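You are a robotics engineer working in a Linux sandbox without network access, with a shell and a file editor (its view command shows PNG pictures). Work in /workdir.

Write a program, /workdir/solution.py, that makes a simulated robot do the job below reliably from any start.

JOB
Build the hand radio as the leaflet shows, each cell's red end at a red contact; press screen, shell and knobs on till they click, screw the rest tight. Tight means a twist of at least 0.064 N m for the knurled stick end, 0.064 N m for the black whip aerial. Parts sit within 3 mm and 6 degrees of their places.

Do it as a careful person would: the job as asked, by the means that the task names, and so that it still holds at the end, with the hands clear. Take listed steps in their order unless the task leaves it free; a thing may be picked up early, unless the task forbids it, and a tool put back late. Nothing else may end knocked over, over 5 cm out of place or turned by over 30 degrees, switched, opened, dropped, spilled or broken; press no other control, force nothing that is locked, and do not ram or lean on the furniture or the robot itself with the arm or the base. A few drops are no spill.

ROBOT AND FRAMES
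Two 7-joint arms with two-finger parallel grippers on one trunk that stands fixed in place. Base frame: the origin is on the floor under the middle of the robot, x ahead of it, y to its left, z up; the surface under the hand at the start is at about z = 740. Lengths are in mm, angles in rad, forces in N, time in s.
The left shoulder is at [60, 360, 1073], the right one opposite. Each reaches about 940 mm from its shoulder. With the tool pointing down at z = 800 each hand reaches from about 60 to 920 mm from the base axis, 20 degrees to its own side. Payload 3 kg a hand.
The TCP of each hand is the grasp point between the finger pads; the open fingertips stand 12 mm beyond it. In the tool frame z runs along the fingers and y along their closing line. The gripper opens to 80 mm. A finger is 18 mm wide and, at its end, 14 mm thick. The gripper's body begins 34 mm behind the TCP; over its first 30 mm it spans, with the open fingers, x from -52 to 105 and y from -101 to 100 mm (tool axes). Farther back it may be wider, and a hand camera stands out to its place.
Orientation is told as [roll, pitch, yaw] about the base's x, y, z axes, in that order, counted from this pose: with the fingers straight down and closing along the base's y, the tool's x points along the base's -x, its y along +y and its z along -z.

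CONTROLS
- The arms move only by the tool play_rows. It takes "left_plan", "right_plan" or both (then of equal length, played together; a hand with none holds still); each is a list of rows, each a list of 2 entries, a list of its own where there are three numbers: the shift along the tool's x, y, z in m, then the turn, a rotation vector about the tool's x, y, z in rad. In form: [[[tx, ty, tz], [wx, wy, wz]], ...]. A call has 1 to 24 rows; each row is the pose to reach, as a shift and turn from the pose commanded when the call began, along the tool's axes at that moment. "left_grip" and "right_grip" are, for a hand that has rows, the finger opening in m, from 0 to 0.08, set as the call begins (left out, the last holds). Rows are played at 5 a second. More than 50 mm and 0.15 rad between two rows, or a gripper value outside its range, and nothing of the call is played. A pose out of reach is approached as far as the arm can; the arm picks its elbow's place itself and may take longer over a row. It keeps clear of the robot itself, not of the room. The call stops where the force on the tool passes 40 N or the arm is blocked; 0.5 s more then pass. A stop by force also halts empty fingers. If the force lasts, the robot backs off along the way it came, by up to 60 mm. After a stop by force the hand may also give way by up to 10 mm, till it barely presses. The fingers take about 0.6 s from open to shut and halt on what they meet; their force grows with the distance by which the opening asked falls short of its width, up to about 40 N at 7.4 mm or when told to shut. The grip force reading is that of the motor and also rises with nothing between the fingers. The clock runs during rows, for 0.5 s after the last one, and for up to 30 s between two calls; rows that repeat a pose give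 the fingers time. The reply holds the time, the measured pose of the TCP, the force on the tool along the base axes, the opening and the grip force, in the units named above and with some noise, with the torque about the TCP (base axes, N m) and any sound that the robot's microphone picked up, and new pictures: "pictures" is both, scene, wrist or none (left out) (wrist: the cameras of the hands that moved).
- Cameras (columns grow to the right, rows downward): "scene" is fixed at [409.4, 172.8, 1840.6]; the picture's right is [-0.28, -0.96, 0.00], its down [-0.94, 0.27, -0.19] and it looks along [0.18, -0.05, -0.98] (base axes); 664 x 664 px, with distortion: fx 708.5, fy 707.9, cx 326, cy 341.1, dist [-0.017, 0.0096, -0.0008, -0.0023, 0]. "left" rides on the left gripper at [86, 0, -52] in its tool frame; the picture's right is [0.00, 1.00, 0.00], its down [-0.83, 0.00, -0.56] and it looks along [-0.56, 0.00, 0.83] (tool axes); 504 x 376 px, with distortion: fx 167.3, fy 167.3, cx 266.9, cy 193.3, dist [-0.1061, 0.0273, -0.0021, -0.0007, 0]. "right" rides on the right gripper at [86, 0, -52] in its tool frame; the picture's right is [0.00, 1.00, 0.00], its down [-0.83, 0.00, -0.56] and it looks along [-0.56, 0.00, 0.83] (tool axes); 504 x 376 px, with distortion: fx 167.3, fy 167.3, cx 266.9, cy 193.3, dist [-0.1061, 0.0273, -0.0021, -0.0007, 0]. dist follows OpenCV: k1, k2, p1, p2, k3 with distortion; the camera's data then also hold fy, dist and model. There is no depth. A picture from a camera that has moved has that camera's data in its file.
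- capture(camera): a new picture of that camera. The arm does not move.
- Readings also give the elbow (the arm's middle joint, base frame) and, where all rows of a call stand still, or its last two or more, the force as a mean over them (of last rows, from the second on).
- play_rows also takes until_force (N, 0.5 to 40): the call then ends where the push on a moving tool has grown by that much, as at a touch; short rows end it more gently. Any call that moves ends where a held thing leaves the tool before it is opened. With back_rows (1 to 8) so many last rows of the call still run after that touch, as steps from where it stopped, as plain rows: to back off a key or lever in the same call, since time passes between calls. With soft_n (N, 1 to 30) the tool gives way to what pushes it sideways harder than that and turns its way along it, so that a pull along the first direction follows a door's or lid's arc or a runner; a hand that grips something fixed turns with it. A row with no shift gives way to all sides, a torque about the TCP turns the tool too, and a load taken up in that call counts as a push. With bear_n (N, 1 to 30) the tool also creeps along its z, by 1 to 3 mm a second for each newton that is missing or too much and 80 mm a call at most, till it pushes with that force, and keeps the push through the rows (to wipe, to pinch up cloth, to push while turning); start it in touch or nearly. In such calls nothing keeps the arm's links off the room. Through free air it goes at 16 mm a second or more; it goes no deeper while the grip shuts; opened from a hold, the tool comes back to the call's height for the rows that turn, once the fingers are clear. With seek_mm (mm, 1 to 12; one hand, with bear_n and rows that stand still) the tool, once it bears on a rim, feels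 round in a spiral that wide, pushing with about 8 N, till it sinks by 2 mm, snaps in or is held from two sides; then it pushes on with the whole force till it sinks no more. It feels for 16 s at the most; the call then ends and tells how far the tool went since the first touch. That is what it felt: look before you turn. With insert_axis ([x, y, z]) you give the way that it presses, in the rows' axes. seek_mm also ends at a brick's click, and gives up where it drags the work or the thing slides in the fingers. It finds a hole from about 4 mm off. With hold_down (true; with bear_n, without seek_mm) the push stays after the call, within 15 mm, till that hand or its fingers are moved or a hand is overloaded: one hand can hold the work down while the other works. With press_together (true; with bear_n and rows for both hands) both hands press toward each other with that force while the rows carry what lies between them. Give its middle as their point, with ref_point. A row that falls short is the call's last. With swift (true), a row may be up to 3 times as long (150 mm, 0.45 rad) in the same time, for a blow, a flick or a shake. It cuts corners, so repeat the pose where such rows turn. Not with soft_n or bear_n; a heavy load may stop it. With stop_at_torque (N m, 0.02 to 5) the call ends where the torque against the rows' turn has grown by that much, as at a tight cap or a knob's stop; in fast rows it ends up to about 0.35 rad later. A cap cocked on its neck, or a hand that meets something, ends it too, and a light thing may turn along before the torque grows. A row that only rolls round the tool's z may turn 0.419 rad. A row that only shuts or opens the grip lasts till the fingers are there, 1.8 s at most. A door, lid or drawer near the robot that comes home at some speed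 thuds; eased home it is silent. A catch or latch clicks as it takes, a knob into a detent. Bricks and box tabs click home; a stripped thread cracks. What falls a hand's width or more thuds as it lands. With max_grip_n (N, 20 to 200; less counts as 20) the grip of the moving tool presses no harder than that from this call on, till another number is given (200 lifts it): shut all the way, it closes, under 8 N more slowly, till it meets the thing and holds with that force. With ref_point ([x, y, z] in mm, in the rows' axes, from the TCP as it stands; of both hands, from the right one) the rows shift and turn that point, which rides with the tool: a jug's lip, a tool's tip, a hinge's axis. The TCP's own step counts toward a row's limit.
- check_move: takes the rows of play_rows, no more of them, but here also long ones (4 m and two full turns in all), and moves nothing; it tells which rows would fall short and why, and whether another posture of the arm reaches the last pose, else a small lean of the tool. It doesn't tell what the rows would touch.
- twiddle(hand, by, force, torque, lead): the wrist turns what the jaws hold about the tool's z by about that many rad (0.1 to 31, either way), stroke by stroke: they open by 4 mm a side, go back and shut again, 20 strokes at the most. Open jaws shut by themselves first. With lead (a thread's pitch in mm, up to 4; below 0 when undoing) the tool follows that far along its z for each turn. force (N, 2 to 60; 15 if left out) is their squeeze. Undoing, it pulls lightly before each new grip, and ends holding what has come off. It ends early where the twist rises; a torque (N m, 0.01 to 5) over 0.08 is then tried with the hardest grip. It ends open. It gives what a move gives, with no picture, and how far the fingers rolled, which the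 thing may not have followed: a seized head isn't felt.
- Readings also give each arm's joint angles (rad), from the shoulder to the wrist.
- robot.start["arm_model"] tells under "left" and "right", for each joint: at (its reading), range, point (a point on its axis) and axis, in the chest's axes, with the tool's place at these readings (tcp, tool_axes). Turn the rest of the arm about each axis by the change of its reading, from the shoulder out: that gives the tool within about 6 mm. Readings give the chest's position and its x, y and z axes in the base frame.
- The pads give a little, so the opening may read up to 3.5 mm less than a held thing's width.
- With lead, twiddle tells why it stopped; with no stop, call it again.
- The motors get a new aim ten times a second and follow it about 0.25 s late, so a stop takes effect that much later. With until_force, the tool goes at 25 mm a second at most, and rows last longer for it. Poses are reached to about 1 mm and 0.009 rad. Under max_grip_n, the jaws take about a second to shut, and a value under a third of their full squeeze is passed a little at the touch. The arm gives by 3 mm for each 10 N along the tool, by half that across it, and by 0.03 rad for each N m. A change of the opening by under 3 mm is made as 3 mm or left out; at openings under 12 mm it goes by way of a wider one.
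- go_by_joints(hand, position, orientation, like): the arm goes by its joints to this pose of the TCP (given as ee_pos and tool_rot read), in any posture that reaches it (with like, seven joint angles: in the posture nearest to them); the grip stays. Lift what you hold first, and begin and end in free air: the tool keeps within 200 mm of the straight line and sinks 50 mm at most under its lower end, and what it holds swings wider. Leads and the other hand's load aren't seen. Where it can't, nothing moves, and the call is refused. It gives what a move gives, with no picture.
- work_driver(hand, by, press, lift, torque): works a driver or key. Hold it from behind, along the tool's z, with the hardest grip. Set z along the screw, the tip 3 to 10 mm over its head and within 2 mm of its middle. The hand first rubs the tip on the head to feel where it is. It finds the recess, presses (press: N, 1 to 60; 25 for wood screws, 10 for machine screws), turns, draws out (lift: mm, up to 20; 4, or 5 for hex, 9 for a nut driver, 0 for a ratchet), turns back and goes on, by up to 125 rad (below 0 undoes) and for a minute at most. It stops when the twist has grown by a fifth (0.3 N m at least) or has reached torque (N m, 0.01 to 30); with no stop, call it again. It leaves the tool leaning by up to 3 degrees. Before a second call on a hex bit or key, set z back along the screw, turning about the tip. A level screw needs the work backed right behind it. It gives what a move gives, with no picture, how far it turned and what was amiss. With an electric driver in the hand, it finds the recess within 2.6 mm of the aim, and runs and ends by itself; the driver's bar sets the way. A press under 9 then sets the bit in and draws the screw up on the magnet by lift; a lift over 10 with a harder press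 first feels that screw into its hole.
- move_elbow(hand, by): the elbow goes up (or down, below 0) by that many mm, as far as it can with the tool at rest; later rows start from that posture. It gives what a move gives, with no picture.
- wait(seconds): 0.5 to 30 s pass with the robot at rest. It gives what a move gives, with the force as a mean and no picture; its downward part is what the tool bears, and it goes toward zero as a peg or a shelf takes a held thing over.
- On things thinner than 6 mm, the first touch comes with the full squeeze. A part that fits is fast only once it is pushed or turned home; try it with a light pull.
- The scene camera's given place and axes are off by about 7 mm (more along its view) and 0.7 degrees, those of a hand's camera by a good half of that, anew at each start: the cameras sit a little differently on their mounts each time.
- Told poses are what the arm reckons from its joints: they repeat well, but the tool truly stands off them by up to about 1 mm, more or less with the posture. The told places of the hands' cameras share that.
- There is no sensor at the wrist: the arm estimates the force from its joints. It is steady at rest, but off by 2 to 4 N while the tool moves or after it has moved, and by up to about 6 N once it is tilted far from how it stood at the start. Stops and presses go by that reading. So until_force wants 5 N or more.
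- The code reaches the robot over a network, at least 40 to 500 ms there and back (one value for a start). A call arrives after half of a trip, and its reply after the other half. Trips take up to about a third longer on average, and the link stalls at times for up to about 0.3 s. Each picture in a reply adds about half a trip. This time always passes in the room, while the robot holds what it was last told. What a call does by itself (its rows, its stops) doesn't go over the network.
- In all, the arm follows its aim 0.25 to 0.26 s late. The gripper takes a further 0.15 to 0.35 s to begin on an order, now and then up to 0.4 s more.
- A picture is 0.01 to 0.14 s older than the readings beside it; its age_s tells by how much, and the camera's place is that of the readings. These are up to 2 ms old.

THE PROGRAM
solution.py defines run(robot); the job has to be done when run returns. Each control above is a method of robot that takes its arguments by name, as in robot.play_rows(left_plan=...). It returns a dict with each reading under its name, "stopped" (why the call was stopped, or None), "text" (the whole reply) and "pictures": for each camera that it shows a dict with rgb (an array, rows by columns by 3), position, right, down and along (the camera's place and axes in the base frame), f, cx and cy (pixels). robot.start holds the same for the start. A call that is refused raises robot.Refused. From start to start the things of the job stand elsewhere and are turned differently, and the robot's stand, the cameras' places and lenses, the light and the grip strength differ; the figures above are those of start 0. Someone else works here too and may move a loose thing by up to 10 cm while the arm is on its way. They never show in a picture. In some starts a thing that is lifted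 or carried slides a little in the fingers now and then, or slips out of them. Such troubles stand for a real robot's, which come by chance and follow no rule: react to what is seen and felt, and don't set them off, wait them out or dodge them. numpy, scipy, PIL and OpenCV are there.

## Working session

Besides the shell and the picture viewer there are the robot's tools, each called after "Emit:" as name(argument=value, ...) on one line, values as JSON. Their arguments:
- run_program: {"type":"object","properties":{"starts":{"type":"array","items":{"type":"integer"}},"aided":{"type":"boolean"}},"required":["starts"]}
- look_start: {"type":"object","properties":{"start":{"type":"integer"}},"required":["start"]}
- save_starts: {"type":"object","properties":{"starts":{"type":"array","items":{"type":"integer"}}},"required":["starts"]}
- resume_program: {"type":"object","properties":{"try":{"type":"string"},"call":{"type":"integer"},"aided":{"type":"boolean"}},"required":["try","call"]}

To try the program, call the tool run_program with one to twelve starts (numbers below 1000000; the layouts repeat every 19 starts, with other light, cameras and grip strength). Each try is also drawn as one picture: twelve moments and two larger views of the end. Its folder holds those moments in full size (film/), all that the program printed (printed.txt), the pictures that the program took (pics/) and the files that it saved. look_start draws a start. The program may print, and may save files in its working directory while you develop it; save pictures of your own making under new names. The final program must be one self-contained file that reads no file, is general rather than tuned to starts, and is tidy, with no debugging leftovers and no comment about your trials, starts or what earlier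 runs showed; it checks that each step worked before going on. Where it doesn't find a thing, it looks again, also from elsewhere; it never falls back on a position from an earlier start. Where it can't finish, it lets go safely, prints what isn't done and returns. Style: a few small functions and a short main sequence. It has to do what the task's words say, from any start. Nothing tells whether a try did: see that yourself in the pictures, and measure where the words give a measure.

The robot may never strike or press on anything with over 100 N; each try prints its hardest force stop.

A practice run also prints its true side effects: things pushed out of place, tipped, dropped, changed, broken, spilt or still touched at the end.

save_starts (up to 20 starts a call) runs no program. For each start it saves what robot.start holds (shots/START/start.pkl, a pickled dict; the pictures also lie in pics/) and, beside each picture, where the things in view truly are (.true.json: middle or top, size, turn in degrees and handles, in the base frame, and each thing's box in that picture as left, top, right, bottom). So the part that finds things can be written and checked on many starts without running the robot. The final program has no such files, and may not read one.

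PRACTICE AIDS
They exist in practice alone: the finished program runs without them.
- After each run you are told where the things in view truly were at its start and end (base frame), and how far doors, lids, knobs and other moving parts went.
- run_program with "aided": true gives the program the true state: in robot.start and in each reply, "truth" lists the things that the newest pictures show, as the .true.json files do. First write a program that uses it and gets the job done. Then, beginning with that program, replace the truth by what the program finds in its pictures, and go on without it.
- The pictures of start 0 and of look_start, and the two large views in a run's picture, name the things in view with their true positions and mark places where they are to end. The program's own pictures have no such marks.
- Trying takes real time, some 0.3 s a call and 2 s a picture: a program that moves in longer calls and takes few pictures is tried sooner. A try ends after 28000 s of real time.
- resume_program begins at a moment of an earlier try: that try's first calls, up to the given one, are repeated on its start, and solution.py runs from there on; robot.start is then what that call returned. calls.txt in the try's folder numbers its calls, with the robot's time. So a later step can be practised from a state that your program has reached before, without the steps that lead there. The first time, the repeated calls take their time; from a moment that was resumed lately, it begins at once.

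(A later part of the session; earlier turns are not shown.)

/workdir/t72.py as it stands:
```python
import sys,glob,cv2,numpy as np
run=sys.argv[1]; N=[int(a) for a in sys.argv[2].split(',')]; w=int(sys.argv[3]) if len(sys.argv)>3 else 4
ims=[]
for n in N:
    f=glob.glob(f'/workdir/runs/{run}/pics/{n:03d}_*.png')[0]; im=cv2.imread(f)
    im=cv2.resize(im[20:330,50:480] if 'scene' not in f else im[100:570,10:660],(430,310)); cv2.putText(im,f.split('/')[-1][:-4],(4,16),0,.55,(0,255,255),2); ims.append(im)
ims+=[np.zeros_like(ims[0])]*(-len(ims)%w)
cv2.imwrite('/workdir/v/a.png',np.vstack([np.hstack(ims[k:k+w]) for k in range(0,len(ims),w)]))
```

Emit:
run_program(starts=[236,237,238,239,240,241,242,243,244,245,246,247])

```text
start 236: the program ran to its end; ended at 1612 s after 565 calls; force stops 0; side effects: none; picture: runs/029_start236/film.png
truly, at the start (base frame, mm): round cell middle [439.0, 114.0, 749.0], turned -37.0 degrees; red stick gimbal middle [628.0, 465.0, 764.0], turned -3.0 degrees; trim pot middle [496.0, 160.0, 761.0], turned -88.0 degrees; round cell middle [589.0, 305.0, 758.0], turned -90.0 degrees; blue stick gimbal middle [665.0, 240.0, 773.0], turned -90.0 degrees; trim pot middle [535.0, 73.0, 770.0], turned 118.0 degrees; small speaker middle [735.0, 24.0, 758.0], turned 162.0 degrees; main circuit board middle [631.0, 165.0, 761.0], turned -90.0 degrees; sender module middle [850.0, 347.0, 760.0], turned -15.0 degrees; radio screen middle [710.0, 376.0, 761.0], turned 163.0 degrees; upper radio shell middle [655.0, -245.0, 769.0], turned -90.0 degrees; orange trim knob middle [529.0, -21.0, 756.0], turned -156.0 degrees; orange trim knob middle [570.0, -371.0, 756.0], turned -146.0 degrees; knurled stick end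 middle [477.0, -107.0, 746.0], turned 70.0 degrees; knurled stick end middle [407.0, -200.0, 746.0], turned -66.0 degrees; black whip aerial middle [755.0, -160.0, 790.0], turned -90.0 degrees
truly, at the end (base frame, mm): red stick gimbal middle [651.0, 49.0, 778.0], turned 1.0 degrees; blue stick gimbal middle [651.0, -50.0, 778.0], turned -89.0 degrees; sender module middle [696.0, 0.0, 774.0], turned -89.0 degrees; radio screen middle [642.0, -1.0, 772.0], turned 90.0 degrees; upper radio shell middle [651.0, -1.0, 781.0], turned -90.0 degrees; orange trim knob middle [693.0, 57.0, 793.0], turned -169.0 degrees; orange trim knob middle [693.0, -58.0, 793.0], turned -148.0 degrees; knurled stick end middle [651.0, 49.0, 802.0], turned 139.0 degrees; knurled stick end middle [651.0, -50.0, 802.0], turned -140.0 degrees; black whip aerial middle [696.0, 0.0, 828.0], turned -95.0 degrees
Trying again: the knob is not where it was.
The radio is built.

start 237: the program ran to its end; ended at 1571 s after 561 calls; force stops 0; side effects: none; picture: runs/029_start237/film.png
truly, at the start (base frame, mm): round cell middle [608.0, 340.0, 758.0], turned 69.0 degrees; red stick gimbal middle [888.0, 286.0, 764.0], turned 115.0 degrees; trim pot middle [504.0, 148.0, 761.0], turned 115.0 degrees; round cell middle [639.0, 255.0, 758.0], turned -90.0 degrees; blue stick gimbal middle [715.0, 190.0, 773.0], turned -90.0 degrees; trim pot middle [606.0, -28.0, 770.0], turned 23.0 degrees; small speaker middle [787.0, 38.0, 758.0], turned 44.0 degrees; main circuit board middle [681.0, 115.0, 761.0], turned -90.0 degrees; sender module middle [837.0, 359.0, 765.0], turned 63.0 degrees; radio screen middle [661.0, 331.0, 761.0], turned -72.0 degrees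; upper radio shell middle [705.0, -295.0, 769.0], turned -90.0 degrees; orange trim knob middle [614.0, -428.0, 756.0], turned -170.0 degrees; orange trim knob middle [547.0, -378.0, 747.0], turned -180.0 degrees; knurled stick end middle [480.0, -162.0, 746.0], turned -150.0 degrees; knurled stick end middle [455.0, -215.0, 746.0], turned -159.0 degrees; black whip aerial middle [805.0, -210.0, 790.0], turned -90.0 degrees
truly, at the end (base frame, mm): round cell middle [656.0, -99.0, 766.0], turned -90.0 degrees; red stick gimbal middle [700.0, -1.0, 778.0], turned -180.0 degrees; trim pot middle [742.0, -108.0, 775.0], turned 90.0 degrees; round cell middle [656.0, -3.0, 766.0], turned -90.0 degrees; blue stick gimbal middle [700.0, -101.0, 778.0], turned -90.0 degrees; trim pot middle [742.0, 8.0, 775.0], turned 90.0 degrees; small speaker middle [657.0, -51.0, 763.0], turned -14.0 degrees; main circuit board middle [701.0, -51.0, 763.0], turned -90.0 degrees; sender module middle [745.0, -51.0, 774.0], turned -89.0 degrees; radio screen middle [691.0, -51.0, 772.0], turned -90.0 degrees; upper radio shell middle [700.0, -51.0, 781.0], turned -90.0 degrees; orange trim knob middle [742.0, -108.0, 793.0], turned -157.0 degrees; orange trim knob middle [742.0, 8.0, 793.0], turned 178.0 degrees; knurled stick end middle [700.0, -1.0, 802.0], turned 147.0 degrees; knurled stick end middle [700.0, -101.0, 802.0], turned -62.0 degrees; black whip aerial middle [745.0, -51.0, 828.0], turned -91.0 degrees
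The radio is built.

start 238: the program ran to its end; ended at 2067 s after 687 calls; force stops 0; side effects: none; picture: runs/029_start238/film.png
truly, at the start (base frame, mm): round cell middle [544.0, 305.0, 758.0], turned -90.0 degrees; red stick gimbal middle [606.0, 403.0, 770.0], turned 20.0 degrees; trim pot middle [484.0, 228.0, 749.0], turned 53.0 degrees; round cell middle [589.0, 305.0, 758.0], turned -90.0 degrees; blue stick gimbal middle [739.0, 378.0, 773.0], turned -84.0 degrees; trim pot middle [532.0, 368.0, 770.0], turned -165.0 degrees; small speaker middle [754.0, 144.0, 758.0], turned 99.0 degrees; main circuit board middle [631.0, 165.0, 761.0], turned -90.0 degrees; sender module middle [805.0, 381.0, 765.0], turned -168.0 degrees; radio screen middle [832.0, 245.0, 752.0], turned 167.0 degrees; upper radio shell middle [655.0, -245.0, 769.0], turned -90.0 degrees; orange trim knob middle [468.0, -158.0, 747.0], turned 163.0 degrees; orange trim knob middle [488.0, -371.0, 747.0], turned -111.0 degrees; knurled stick end middle [477.0, -22.0, 746.0], turned -38.0 degrees; knurled stick end middle [537.0, -129.0, 755.0], turned 57.0 degrees; black whip aerial middle [755.0, -160.0, 790.0], turned -90.0 degrees
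truly, at the end (base frame, mm): red stick gimbal middle [650.0, 50.0, 778.0], turned 1.0 degrees; blue stick gimbal middle [651.0, -51.0, 778.0], turned -90.0 degrees; sender module middle [695.0, 0.0, 774.0], turned -88.0 degrees; radio screen middle [642.0, -1.0, 772.0], turned 90.0 degrees; upper radio shell middle [650.0, 0.0, 781.0], turned -90.0 degrees; orange trim knob middle [692.0, 58.0, 793.0], turned 177.0 degrees; orange trim knob middle [693.0, -58.0, 793.0], turned -112.0 degrees; knurled stick end middle [650.0, 50.0, 802.0], turned -131.0 degrees; knurled stick end middle [651.0, -51.0, 802.0], turned 140.0 degrees; black whip aerial middle [695.0, 0.0, 828.0], turned -74.0 degrees
Trying again: the pot has slid in the fingers.
Trying again: the pot slipped out of the fingers.
Trying again: the blue gimbal has slid in the fingers.
The radio is built.

start 239: the program ran to its end; ended at 1695 s after 614 calls; force stops 0; side effects: none; picture: runs/029_start239/film.png
truly, at the start (base frame, mm): round cell middle [434.0, 180.0, 749.0], turned 99.0 degrees; red stick gimbal middle [649.0, 328.0, 773.0], turned -173.0 degrees; trim pot middle [540.0, -67.0, 770.0], turned 125.0 degrees; round cell middle [589.0, 255.0, 758.0], turned -90.0 degrees; blue stick gimbal middle [665.0, 190.0, 773.0], turned -90.0 degrees; trim pot middle [526.0, 9.0, 770.0], turned 158.0 degrees; small speaker middle [756.0, 100.0, 758.0], turned 97.0 degrees; main circuit board middle [631.0, 115.0, 761.0], turned -90.0 degrees; sender module middle [858.0, 185.0, 760.0], turned -21.0 degrees; radio screen middle [747.0, 326.0, 761.0], turned 136.0 degrees; upper radio shell middle [655.0, -295.0, 769.0], turned -90.0 degrees; orange trim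 knob middle [446.0, -173.0, 747.0], turned -16.0 degrees; orange trim knob middle [421.0, -239.0, 747.0], turned 105.0 degrees; knurled stick end middle [473.0, -50.0, 746.0], turned 131.0 degrees; knurled stick end middle [527.0, -205.0, 755.0], turned 47.0 degrees; black whip aerial middle [755.0, -210.0, 790.0], turned -90.0 degrees
truly, at the end (base frame, mm): red stick gimbal middle [650.0, -1.0, 778.0], turned -179.0 degrees; blue stick gimbal middle [650.0, -101.0, 778.0], turned -89.0 degrees; sender module middle [695.0, -51.0, 774.0], turned 91.0 degrees; radio screen middle [641.0, -50.0, 772.0], turned 90.0 degrees; upper radio shell middle [650.0, -51.0, 781.0], turned -90.0 degrees; orange trim knob middle [692.0, 7.0, 793.0], turned -3.0 degrees; orange trim knob middle [692.0, -109.0, 793.0], turned 101.0 degrees; knurled stick end middle [650.0, -1.0, 802.0], turned -107.0 degrees; knurled stick end middle [650.0, -101.0, 802.0], turned 149.0 degrees; black whip aerial middle [695.0, -51.0, 828.0], turned -98.0 degrees
The radio is built.

start 240: the program ran to its end; ended at 2058 s after 747 calls; force stops 0; side effects: none; picture: runs/029_start240/film.png
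truly, at the start (base frame, mm): round cell middle [451.0, 292.0, 749.0], turned -101.0 degrees; red stick gimbal middle [658.0, 264.0, 773.0], turned 25.0 degrees; trim pot middle [520.0, 57.0, 770.0], turned -123.0 degrees; round cell middle [589.0, 205.0, 758.0], turned -90.0 degrees; blue stick gimbal middle [665.0, 140.0, 773.0], turned -90.0 degrees; trim pot middle [469.0, 77.0, 751.0], turned 10.0 degrees; small speaker middle [782.0, -59.0, 758.0], turned -73.0 degrees; main circuit board middle [631.0, 65.0, 761.0], turned -90.0 degrees; sender module middle [725.0, 264.0, 769.0], turned -37.0 degrees; radio screen middle [810.0, 271.0, 752.0], turned -73.0 degrees; upper radio shell middle [655.0, -345.0, 769.0], turned -90.0 degrees; orange trim knob middle [466.0, -166.0, 747.0], turned 38.0 degrees; orange trim knob middle [470.0, -231.0, 747.0], turned 21.0 degrees; knurled stick end middle [394.0, -269.0, 746.0], turned -74.0 degrees; knurled stick end middle [521.0, -359.0, 755.0], turned -149.0 degrees; black whip aerial middle [755.0, -260.0, 790.0], turned -90.0 degrees
truly, at the end (base frame, mm): red stick gimbal middle [650.0, -50.0, 778.0], turned 1.0 degrees; blue stick gimbal middle [651.0, -150.0, 778.0], turned -89.0 degrees; sender module middle [695.0, -100.0, 774.0], turned -88.0 degrees; radio screen middle [641.0, -100.0, 772.0], turned -89.0 degrees; upper radio shell middle [650.0, -100.0, 781.0], turned -90.0 degrees; orange trim knob middle [692.0, -42.0, 793.0], turned 2.0 degrees; orange trim knob middle [693.0, -158.0, 793.0], turned 21.0 degrees; knurled stick end middle [651.0, -150.0, 802.0], turned -66.0 degrees; knurled stick end middle [650.0, -50.0, 802.0], turned 180.0 degrees; black whip aerial middle [695.0, -100.0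, 828.0], turned -100.0 degrees
Trying again: the speaker has slid in the fingers.
Trying again: the screen has slid in the fingers.
Trying again: the red gimbal has slid in the fingers.
Trying again: the stick end has slid in the fingers.
The radio is built.

start 241: the program ran to its end; ended at 1799 s after 673 calls; force stops 0; side effects: none; picture: runs/029_start241/film.png
truly, at the start (base frame, mm): round cell middle [555.0, 394.0, 757.0], turned 169.0 degrees; red stick gimbal middle [796.0, 430.0, 773.0], turned -117.0 degrees; trim pot middle [581.0, 239.0, 770.0], turned 94.0 degrees; round cell middle [639.0, 355.0, 758.0], turned -90.0 degrees; blue stick gimbal middle [662.0, 453.0, 770.0], turned 170.0 degrees; trim pot middle [540.0, 357.0, 761.0], turned -5.0 degrees; small speaker middle [822.0, 143.0, 758.0], turned 91.0 degrees; main circuit board middle [681.0, 215.0, 761.0], turned -90.0 degrees; sender module middle [735.0, 411.0, 769.0], turned -176.0 degrees; radio screen middle [860.0, 319.0, 752.0], turned 88.0 degrees; upper radio shell middle [705.0, -195.0, 769.0], turned -90.0 degrees; orange trim knob middle [550.0, -204.0, 752.0], turned 15.0 degrees; orange trim knob middle [537.0, -3.0, 747.0], turned 148.0 degrees; knurled stick end middle [560.0, -133.0, 755.0], turned -135.0 degrees; knurled stick end middle [488.0, -134.0, 746.0], turned 163.0 degrees; black whip aerial middle [805.0, -110.0, 790.0], turned -90.0 degrees
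truly, at the end (base frame, mm): red stick gimbal middle [700.0, 101.0, 778.0], turned -90.0 degrees; blue stick gimbal middle [700.0, 1.0, 778.0], turned -179.0 degrees; main circuit board middle [701.0, 51.0, 763.0], turned -90.0 degrees; sender module middle [745.0, 50.0, 774.0], turned -89.0 degrees; radio screen middle [691.0, 51.0, 772.0], turned -90.0 degrees; upper radio shell middle [700.0, 51.0, 781.0], turned -90.0 degrees; orange trim knob middle [742.0, -7.0, 793.0], turned 0.0 degrees; orange trim knob middle [742.0, 108.0, 793.0], turned 151.0 degrees; knurled stick end middle [700.0, 101.0, 802.0], turned -166.0 degrees; knurled stick end middle [700.0, 1.0, 802.0], turned -113.0 degrees; black whip aerial middle [745.0, 50.0, 828.0], turned -65.0 degrees
Trying again: the aerial has slid in the fingers.
Trying again: the aerial has slid in the fingers.
The radio is built.

start 242: the program ran to its end; ended at 1984 s after 755 calls; force stops 0; side effects: none; picture: runs/029_start242/film.png
truly, at the start (base frame, mm): round cell middle [582.0, 489.0, 749.0], turned -38.0 degrees; red stick gimbal middle [624.0, 402.0, 770.0], turned -69.0 degrees; trim pot middle [461.0, -1.0, 761.0], turned 90.0 degrees; round cell middle [589.0, 305.0, 758.0], turned -90.0 degrees; blue stick gimbal middle [665.0, 240.0, 773.0], turned -90.0 degrees; trim pot middle [460.0, 73.0, 761.0], turned 132.0 degrees; small speaker middle [768.0, 90.0, 758.0], turned 112.0 degrees; main circuit board middle [631.0, 165.0, 761.0], turned -90.0 degrees; sender module middle [771.0, 424.0, 748.0], turned -149.0 degrees; radio screen middle [838.0, 286.0, 752.0], turned -32.0 degrees; upper radio shell middle [655.0, -245.0, 769.0], turned -90.0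 degrees; orange trim knob middle [539.0, -368.0, 756.0], turned 113.0 degrees; orange trim knob middle [594.0, -370.0, 756.0], turned -125.0 degrees; knurled stick end middle [545.0, -127.0, 755.0], turned 177.0 degrees; knurled stick end middle [493.0, -267.0, 746.0], turned -17.0 degrees; black whip aerial middle [755.0, -160.0, 790.0], turned -90.0 degrees
truly, at the end (base frame, mm): red stick gimbal middle [650.0, 50.0, 778.0], turned -90.0 degrees; blue stick gimbal middle [650.0, -50.0, 778.0], turned -89.0 degrees; sender module middle [695.0, -1.0, 774.0], turned 91.0 degrees; radio screen middle [641.0, -1.0, 772.0], turned -90.0 degrees; upper radio shell middle [650.0, 0.0, 781.0], turned -90.0 degrees; orange trim knob middle [692.0, -58.0, 793.0], turned 104.0 degrees; orange trim knob middle [692.0, 57.0, 793.0], turned -93.0 degrees; knurled stick end middle [650.0, 50.0, 802.0], turned -122.0 degrees; knurled stick end middle [650.0, -50.0, 802.0], turned 106.0 degrees; black whip aerial middle [695.0, -1.0, 828.0], turned -101.0 degrees
Trying again: the sender has slid in the fingers.
Trying again: the sender has slid in the fingers.
Trying again: the knob has slid in the fingers.
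The radio is built.

start 243: the program ran to its end; ended at 2127 s after 797 calls; force stops 0; side effects: none; picture: runs/029_start243/film.png
truly, at the start (base frame, mm): round cell middle [534.0, 410.0, 754.0], turned -17.0 degrees; red stick gimbal middle [794.0, 462.0, 773.0], turned -81.0 degrees; trim pot middle [536.0, 105.0, 761.0], turned 128.0 degrees; round cell middle [640.0, 475.0, 758.0], turned 68.0 degrees; blue stick gimbal middle [715.0, 340.0, 773.0], turned -90.0 degrees; trim pot middle [506.0, 250.0, 761.0], turned 153.0 degrees; small speaker middle [814.0, 283.0, 758.0], turned 87.0 degrees; main circuit board middle [681.0, 265.0, 761.0], turned -90.0 degrees; sender module middle [736.0, 468.0, 769.0], turned -137.0 degrees; radio screen middle [904.0, 393.0, 752.0], turned 54.0 degrees; upper radio shell middle [705.0, -145.0, 769.0], turned -90.0 degrees; orange trim knob middle [545.0, -239.0, 747.0], turned -94.0 degrees; orange trim knob middle [591.0, -308.0, 750.0], turned -3.0 degrees; knurled stick end middle [581.0, 43.0, 755.0], turned 28.0 degrees; knurled stick end middle [582.0, -74.0, 755.0], turned 127.0 degrees; black whip aerial middle [805.0, -60.0, 790.0], turned -90.0 degrees
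truly, at the end (base frame, mm): red stick gimbal middle [700.0, 150.0, 778.0], turned -90.0 degrees; blue stick gimbal middle [701.0, 50.0, 778.0], turned -89.0 degrees; radio screen middle [692.0, 99.0, 772.0], turned -90.0 degrees; upper radio shell middle [701.0, 100.0, 781.0], turned -90.0 degrees; orange trim knob middle [743.0, 157.0, 793.0], turned -107.0 degrees; orange trim knob middle [743.0, 41.0, 793.0], turned 61.0 degrees; knurled stick end middle [701.0, 50.0, 802.0], turned -179.0 degrees; knurled stick end middle [700.0, 150.0, 802.0], turned 34.0 degrees; black whip aerial middle [746.0, 100.0, 828.0], turned -99.0 degrees
Trying again: the cell is not where it was.
Trying again: the stick end slipped out of the fingers.
Trying again: the stick end has slid in the fingers.
Trying again: the aerial did not go in.
Trying again: the aerial did not go in.
The radio is built.

start 244: the program ran to its end; ended at 1777 s after 616 calls; force stops 0; side effects: none; picture: runs/029_start244/film.png
truly, at the start (base frame, mm): round cell middle [545.0, 387.0, 749.0], turned 84.0 degrees; red stick gimbal middle [877.0, 328.0, 764.0], turned 30.0 degrees; trim pot middle [524.0, 294.0, 749.0], turned 75.0 degrees; round cell middle [620.0, 364.0, 758.0], turned 178.0 degrees; blue stick gimbal middle [706.0, 427.0, 764.0], turned -117.0 degrees; trim pot middle [537.0, 186.0, 761.0], turned -137.0 degrees; small speaker middle [833.0, 13.0, 758.0], turned -113.0 degrees; main circuit board middle [681.0, 165.0, 761.0], turned -90.0 degrees; sender module middle [779.0, 365.0, 769.0], turned 134.0 degrees; radio screen middle [790.0, 240.0, 761.0], turned -90.0 degrees; upper radio shell middle [705.0, -245.0, 769.0], turned -90.0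 degrees; orange trim knob middle [575.0, -73.0, 756.0], turned 176.0 degrees; orange trim knob middle [537.0, -287.0, 747.0], turned 55.0 degrees; knurled stick end middle [521.0, -181.0, 746.0], turned -122.0 degrees; knurled stick end middle [543.0, -236.0, 746.0], turned 118.0 degrees; black whip aerial middle [805.0, -160.0, 790.0], turned -90.0 degrees
truly, at the end (base frame, mm): red stick gimbal middle [701.0, 50.0, 778.0], turned -179.0 degrees; blue stick gimbal middle [701.0, -50.0, 778.0], turned -90.0 degrees; radio screen middle [692.0, -1.0, 772.0], turned -90.0 degrees; upper radio shell middle [701.0, 0.0, 781.0], turned -90.0 degrees; orange trim knob middle [743.0, 57.0, 793.0], turned -171.0 degrees; orange trim knob middle [743.0, -58.0, 793.0], turned 62.0 degrees; knurled stick end middle [701.0, 50.0, 802.0], turned 161.0 degrees; knurled stick end middle [701.0, -50.0, 802.0], turned 59.0 degrees; black whip aerial middle [746.0, 0.0, 828.0], turned -83.0 degrees
The radio is built.

start 245: the program ran to its end; ended at 1703 s after 616 calls; force stops 0; side effects: none; picture: runs/029_start245/film.png
truly, at the start (base frame, mm): round cell middle [547.0, 165.0, 755.0], turned -5.0 degrees; red stick gimbal middle [856.0, 228.0, 770.0], turned 106.0 degrees; trim pot middle [564.0, -55.0, 770.0], turned -27.0 degrees; round cell middle [639.0, 205.0, 758.0], turned -90.0 degrees; blue stick gimbal middle [715.0, 140.0, 773.0], turned -90.0 degrees; trim pot middle [510.0, 278.0, 761.0], turned 102.0 degrees; small speaker middle [802.0, -170.0, 758.0], turned 138.0 degrees; main circuit board middle [681.0, 65.0, 761.0], turned -90.0 degrees; sender module middle [656.0, 271.0, 769.0], turned 6.0 degrees; radio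 screen middle [748.0, 285.0, 761.0], turned -36.0 degrees; upper radio shell middle [705.0, -345.0, 769.0], turned -90.0 degrees; orange trim knob middle [509.0, -109.0, 747.0], turned -119.0 degrees; orange trim knob middle [540.0, -277.0, 747.0], turned -108.0 degrees; knurled stick end middle [595.0, -247.0, 755.0], turned 167.0 degrees; knurled stick end middle [547.0, -373.0, 746.0], turned -84.0 degrees; black whip aerial middle [805.0, -260.0, 790.0], turned -90.0 degrees
truly, at the end (base frame, mm): red stick gimbal middle [701.0, -50.0, 778.0], turned 90.0 degrees; blue stick gimbal middle [700.0, -150.0, 778.0], turned -90.0 degrees; radio screen middle [692.0, -100.0, 772.0], turned -90.0 degrees; upper radio shell middle [700.0, -100.0, 781.0], turned -90.0 degrees; orange trim knob middle [743.0, -43.0, 793.0], turned -123.0 degrees; orange trim knob middle [742.0, -158.0, 793.0], turned -105.0 degrees; knurled stick end middle [701.0, -50.0, 802.0], turned 145.0 degrees; knurled stick end middle [700.0, -150.0, 802.0], turned 91.0 degrees; black whip aerial middle [745.0, -100.0, 828.0], turned -81.0 degrees
The radio is built.

start 246: the program ran to its end; ended at 1598 s after 563 calls; force stops 0; side effects: none; picture: runs/029_start246/film.png
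truly, at the start (base frame, mm): round cell middle [537.0, 335.0, 754.0], turned -148.0 degrees; red stick gimbal middle [719.0, 433.0, 773.0], turned 124.0 degrees; trim pot middle [524.0, 147.0, 761.0], turned 160.0 degrees; round cell middle [589.0, 528.0, 749.0], turned -155.0 degrees; blue stick gimbal middle [715.0, 290.0, 773.0], turned -90.0 degrees; trim pot middle [599.0, 163.0, 770.0], turned 82.0 degrees; small speaker middle [800.0, 195.0, 758.0], turned 48.0 degrees; main circuit board middle [681.0, 215.0, 761.0], turned -90.0 degrees; sender module middle [863.0, 350.0, 760.0], turned -1.0 degrees; radio screen middle [864.0, 414.0, 752.0], turned -4.0 degrees; upper radio shell middle [705.0, -195.0, 769.0], turned -90.0 degrees; orange trim knob middle [589.0, -132.0, 756.0], turned -12.0 degrees; orange trim knob middle [614.0, -87.0, 756.0], turned 31.0 degrees; knurled stick end middle [530.0, -71.0, 746.0], turned -31.0 degrees; knurled stick end middle [496.0, -118.0, 746.0], turned -27.0 degrees; black whip aerial middle [805.0, -110.0, 790.0], turned -90.0 degrees
truly, at the end (base frame, mm): red stick gimbal middle [699.0, 100.0, 778.0], turned 92.0 degrees; blue stick gimbal middle [701.0, 0.0, 778.0], turned -89.0 degrees; radio screen middle [691.0, 49.0, 772.0], turned -90.0 degrees; upper radio shell middle [700.0, 50.0, 781.0], turned -90.0 degrees; orange trim knob middle [743.0, -8.0, 793.0], turned -2.0 degrees; orange trim knob middle [741.0, 108.0, 793.0], turned 32.0 degrees; knurled stick end middle [699.0, 100.0, 802.0], turned 64.0 degrees; knurled stick end middle [701.0, 0.0, 802.0], turned 52.0 degrees; black whip aerial middle [745.0, 50.0, 828.0], turned -104.0 degrees
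The radio is built.

start 247: the program ran to its end; ended at 1996 s after 710 calls; force stops 0; side effects: none; picture: runs/029_start247/film.png
truly, at the start (base frame, mm): round cell middle [535.0, 378.0, 749.0], turned 106.0 degrees; red stick gimbal middle [719.0, 432.0, 773.0], turned 113.0 degrees; trim pot middle [539.0, 156.0, 761.0], turned -134.0 degrees; round cell middle [639.0, 355.0, 758.0], turned -90.0 degrees; blue stick gimbal middle [899.0, 414.0, 764.0], turned -51.0 degrees; trim pot middle [614.0, 430.0, 770.0], turned 25.0 degrees; small speaker middle [778.0, 181.0, 758.0], turned -10.0 degrees; main circuit board middle [681.0, 215.0, 761.0], turned -90.0 degrees; sender module middle [867.0, 321.0, 749.0], turned -44.0 degrees; radio screen middle [790.0, 290.0, 761.0], turned -90.0 degrees; upper radio shell middle [705.0, -195.0, 769.0], turned -90.0 degrees; orange trim knob middle [602.0, 90.0, 756.0], turned -24.0 degrees; orange trim knob middle [446.0, -63.0, 747.0], turned 19.0 degrees; knurled stick end middle [534.0, 29.0, 746.0], turned -105.0 degrees; knurled stick end middle [544.0, -132.0, 746.0], turned 162.0 degrees; black whip aerial middle [805.0, -110.0, 790.0], turned -90.0 degrees
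truly, at the end (base frame, mm): red stick gimbal middle [700.0, 100.0, 778.0], turned 90.0 degrees; blue stick gimbal middle [700.0, 0.0, 778.0], turned -1.0 degrees; radio screen middle [691.0, 50.0, 772.0], turned -90.0 degrees; upper radio shell middle [700.0, 50.0, 781.0], turned -90.0 degrees; orange trim knob middle [742.0, 108.0, 793.0], turned -29.0 degrees; orange trim knob middle [742.0, -8.0, 793.0], turned 13.0 degrees; knurled stick end middle [700.0, 100.0, 802.0], turned 20.0 degrees; knurled stick end middle [700.0, 0.0, 802.0], turned 151.0 degrees; black whip aerial middle [745.0, 50.0, 828.0], turned -81.0 degrees
The radio is built.
```

```bash
cd /workdir; cat t70.py; python t70.py 029; python - <<'E'
from PIL import Image
import glob
fs=[sorted(glob.glob(f'/workdir/runs/029_start{s}/film/*.png'))[-1] for s in range(236,248)]
print(Image.open(fs[0]).size, Image.open('/workdir/runs/029_start243/film.png').size)
E
ls runs/029_start243/pics | tail -60 | grep png | tr '\n' ' '; tail -90 runs/029_start243/calls.txt | awk '{printf "%s:%s:%s ", $1,$2,substr($4,1,4)}'
```

```text
import sys, glob, json, cv2, numpy as np
sys.path.insert(0,'/workdir')
import final as S
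run=sys.argv[1]
def num(f): return int(f.split('/')[-1].split('_')[0])
def load(f):
    p=json.load(open(f.replace('.png','.json'))); p['rgb']=cv2.imread(f)[...,::-1].copy(); return p
tiles=[]
for d in sorted(glob.glob(f'/workdir/runs/{run}_start*')):
    F=sorted(glob.glob(d+'/pics/*.png'),key=num); st=int(d.split('start')[1])
    truth=json.load(open(glob.glob(f'/workdir/shots/{st%19}/**/*scene*.true.json',recursive=True)[0]))
    things=truth if isinstance(truth,list) else truth.get('things',truth)
    b=[t for t in things if 'aerial' in str(t)][0]; m=b['centre']
    tray=np.array([m[0]-105,m[1]+160,749.])
    cand=[]
    for i,f in enumerate(F[:-1]):
        if 'scene' in f.split('/')[-1] or 'scene' in F[i+1].split('/')[-1]: continue
        a,c=(np.array(json.load(open(g.replace('.png','.json')))['position']) for g in (f,F[i+1]))
        if np.linalg.norm(a-tray-[0,32,145])<45 and np.linalg.norm(c-tray-[0,-32,145])<45 and i>60: cand.append(i)
    i=cand[-1]; halves=[]
    for f,side in ((F[i],1),(F[i+1],-1)):
        p=load(f); v=S.View(p,S.camera_pose(p)); v.image=p['rgb'].astype(np.float32)
        x,y=np.meshgrid(np.arange(72,-72,-.45),np.arange(96,0,-.45) if side>0 else np.arange(0,-96,-.45),indexing='ij')
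        halves.append(v.colours(tray+np.stack([x,y,0*x+20],-1)))
    im=np.hstack(halves).clip(0,255).astype(np.uint8)[...,::-1].copy()
    cv2.putText(im,f'{st} #{num(F[i])}',(4,16),0,.55,(0,255,255),2); tiles.append(im)
tiles+=[np.zeros_like(tiles[0])]*(-len(tiles)%3)
cv2.imwrite('/workdir/v/a.png',np.vstack([np.hstack(tiles[k:k+3]) for k in range(0,len(tiles),3)]))
(640, 400) (1280, 1000)
732_scene.png 734_right.png 736_right.png 738_right.png 740_right.png 743_right.png 750_right.png 752_right.png 757_left.png 759_left.png 762_left.png 783_scene.png 785_left.png 787_left.png 789_left.png 791_left.png 793_left.png 795_left.png 797_left.png 799_left.png 802_left.png 823_scene.png 825_left.png 827_left.png 829_left.png 831_left.png 833_left.png 835_left.png 838_left.png 851_left.png 708:1804.1:play 709:1804.9:play 710:1807.3:play 711:1824.5:play 712:1825.4:go_b 713:1842.6:play 714:1843.4:go_b 715:1844.2:go_b 716:1846.6:play 717:1849.8:play 718:1850.8:play 719:1853.7:play 720:1854.8:play 721:1855.7:go_b 722:1856.7:play 723:1857.5:go_b 724:1863.0:play 725:1864.2:play 726:1865.0:go_b 727:1865.2:capt 728:1869.6:play 729:1870.4:play 730:1873.5:play 731:1874.3:play 732:1876.6:play 733:1877.3:play 734:1882.5:play 735:1883.3:play 736:1886.7:play 737:1887.5:play 738:1890.7:play 739:1891.5:play 740:1895.4:play 741:1896.6:play 742:1899.0:play 743:1900.2:play 744:1901.2:play 745:1904.5:play 746:1905.2:play 747:1906.4:play 748:1907.2:play 749:1909.7:play 750:1927.1:play 751:1928.0:go_b 752:1945.2:play 753:1946.0:go_b 754:1946.8:go_b 755:1949.2:play 756:1952.5:play 757:1953.5:play 758:1956.5:play 759:1957.7:play 760:1958.5:go_b 761:1959.5:play 762:1960.3:go_b 763:1965.8:play 764:1967.0:play 765:1969.1:go_b 766:1969.2:capt 767:1973.6:play 768:1974.4:play 769:1980.0:play 770:1980.9:play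 771:1984.3:play 772:1985.2:play 773:1987.3:play 774:1988.1:play 775:1992.8:play 776:1994.0:play 777:1996.6:play 778:1997.8:play 779:1998.8:play 780:2002.3:play 781:2003.1:play 782:2004.2:play 783:2005.1:play 784:2008.2:play 785:2009.4:play 786:2010.2:go_b 787:2069.9:twid 788:2115.3:twid 789:2116.1:go_b 790:2117.4:play 791:2118.2:go_b 792:2119.2:play 793:2120.0:play 794:2121.1:go_b 795:2121.9:go_b 796:2126.6:play 797:2127.4:go_b Traceback (most recent call last):
  File "/workdir/t70.py", line 20, in <module>
    i=cand[-1]; halves=[]
      ~~~~^^^^
IndexError: list index out of range
```

```bash
cd /workdir; sed -i 's/<45 and np.linalg.norm(c-tray-\[0,-32,145\])<45/<R and np.linalg.norm(c-tray-[0,-32,145])<R/; s/^run=sys.argv\[1\]/run=sys.argv[1]; R=float(sys.argv[2]) if len(sys.argv)>2 else 45/; s/    i=cand\[-1\]; halves=\[\]/    print(st,[num(F[i]) for i in cand])\n    if not cand: continue\n    i=cand[-1]; halves=[]/' t70.py; python t70.py 029; python t70.py 029 70
```

```text
236 [393]
237 [408]
238 [376, 530]
239 [425]
240 []
241 [440, 721]
242 [249, 284, 482]
243 [468]
244 [456]
245 [441]
246 [400]
247 [517]
236 [393, 477]
237 [408, 593]
238 [376, 497, 499, 530]
239 [425]
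240 [292, 380, 512, 570, 611, 633, 781]
241 [440, 481, 719, 721]
242 [249, 284, 482, 580]
243 [468]
244 [456, 567, 652]
245 [441]
246 [400, 467]
247 [517]
```

```bash
cd /workdir; sed -i 's/    i=cand\[-1\]; halves/    i=[i for i in cand if st!=240 or num(F[i])==570 or True]; i=next(i for i in cand if num(F[i])==PICK[st]); halves/; s/^tiles=\[\]/tiles=[]; PICK=dict(zip(range(236,248),(393,408,530,425,570,440,482,468,456,441,400,517)))/' t70.py; python t70.py 029 70 >/dev/null; cp v/a.png v/b.png; python t72.py 029_start243 757,759,762,785,787,789,791,793,795,797,799,802,825,827,829,831,833,835,838,851 4
```

```text
(no output)
```

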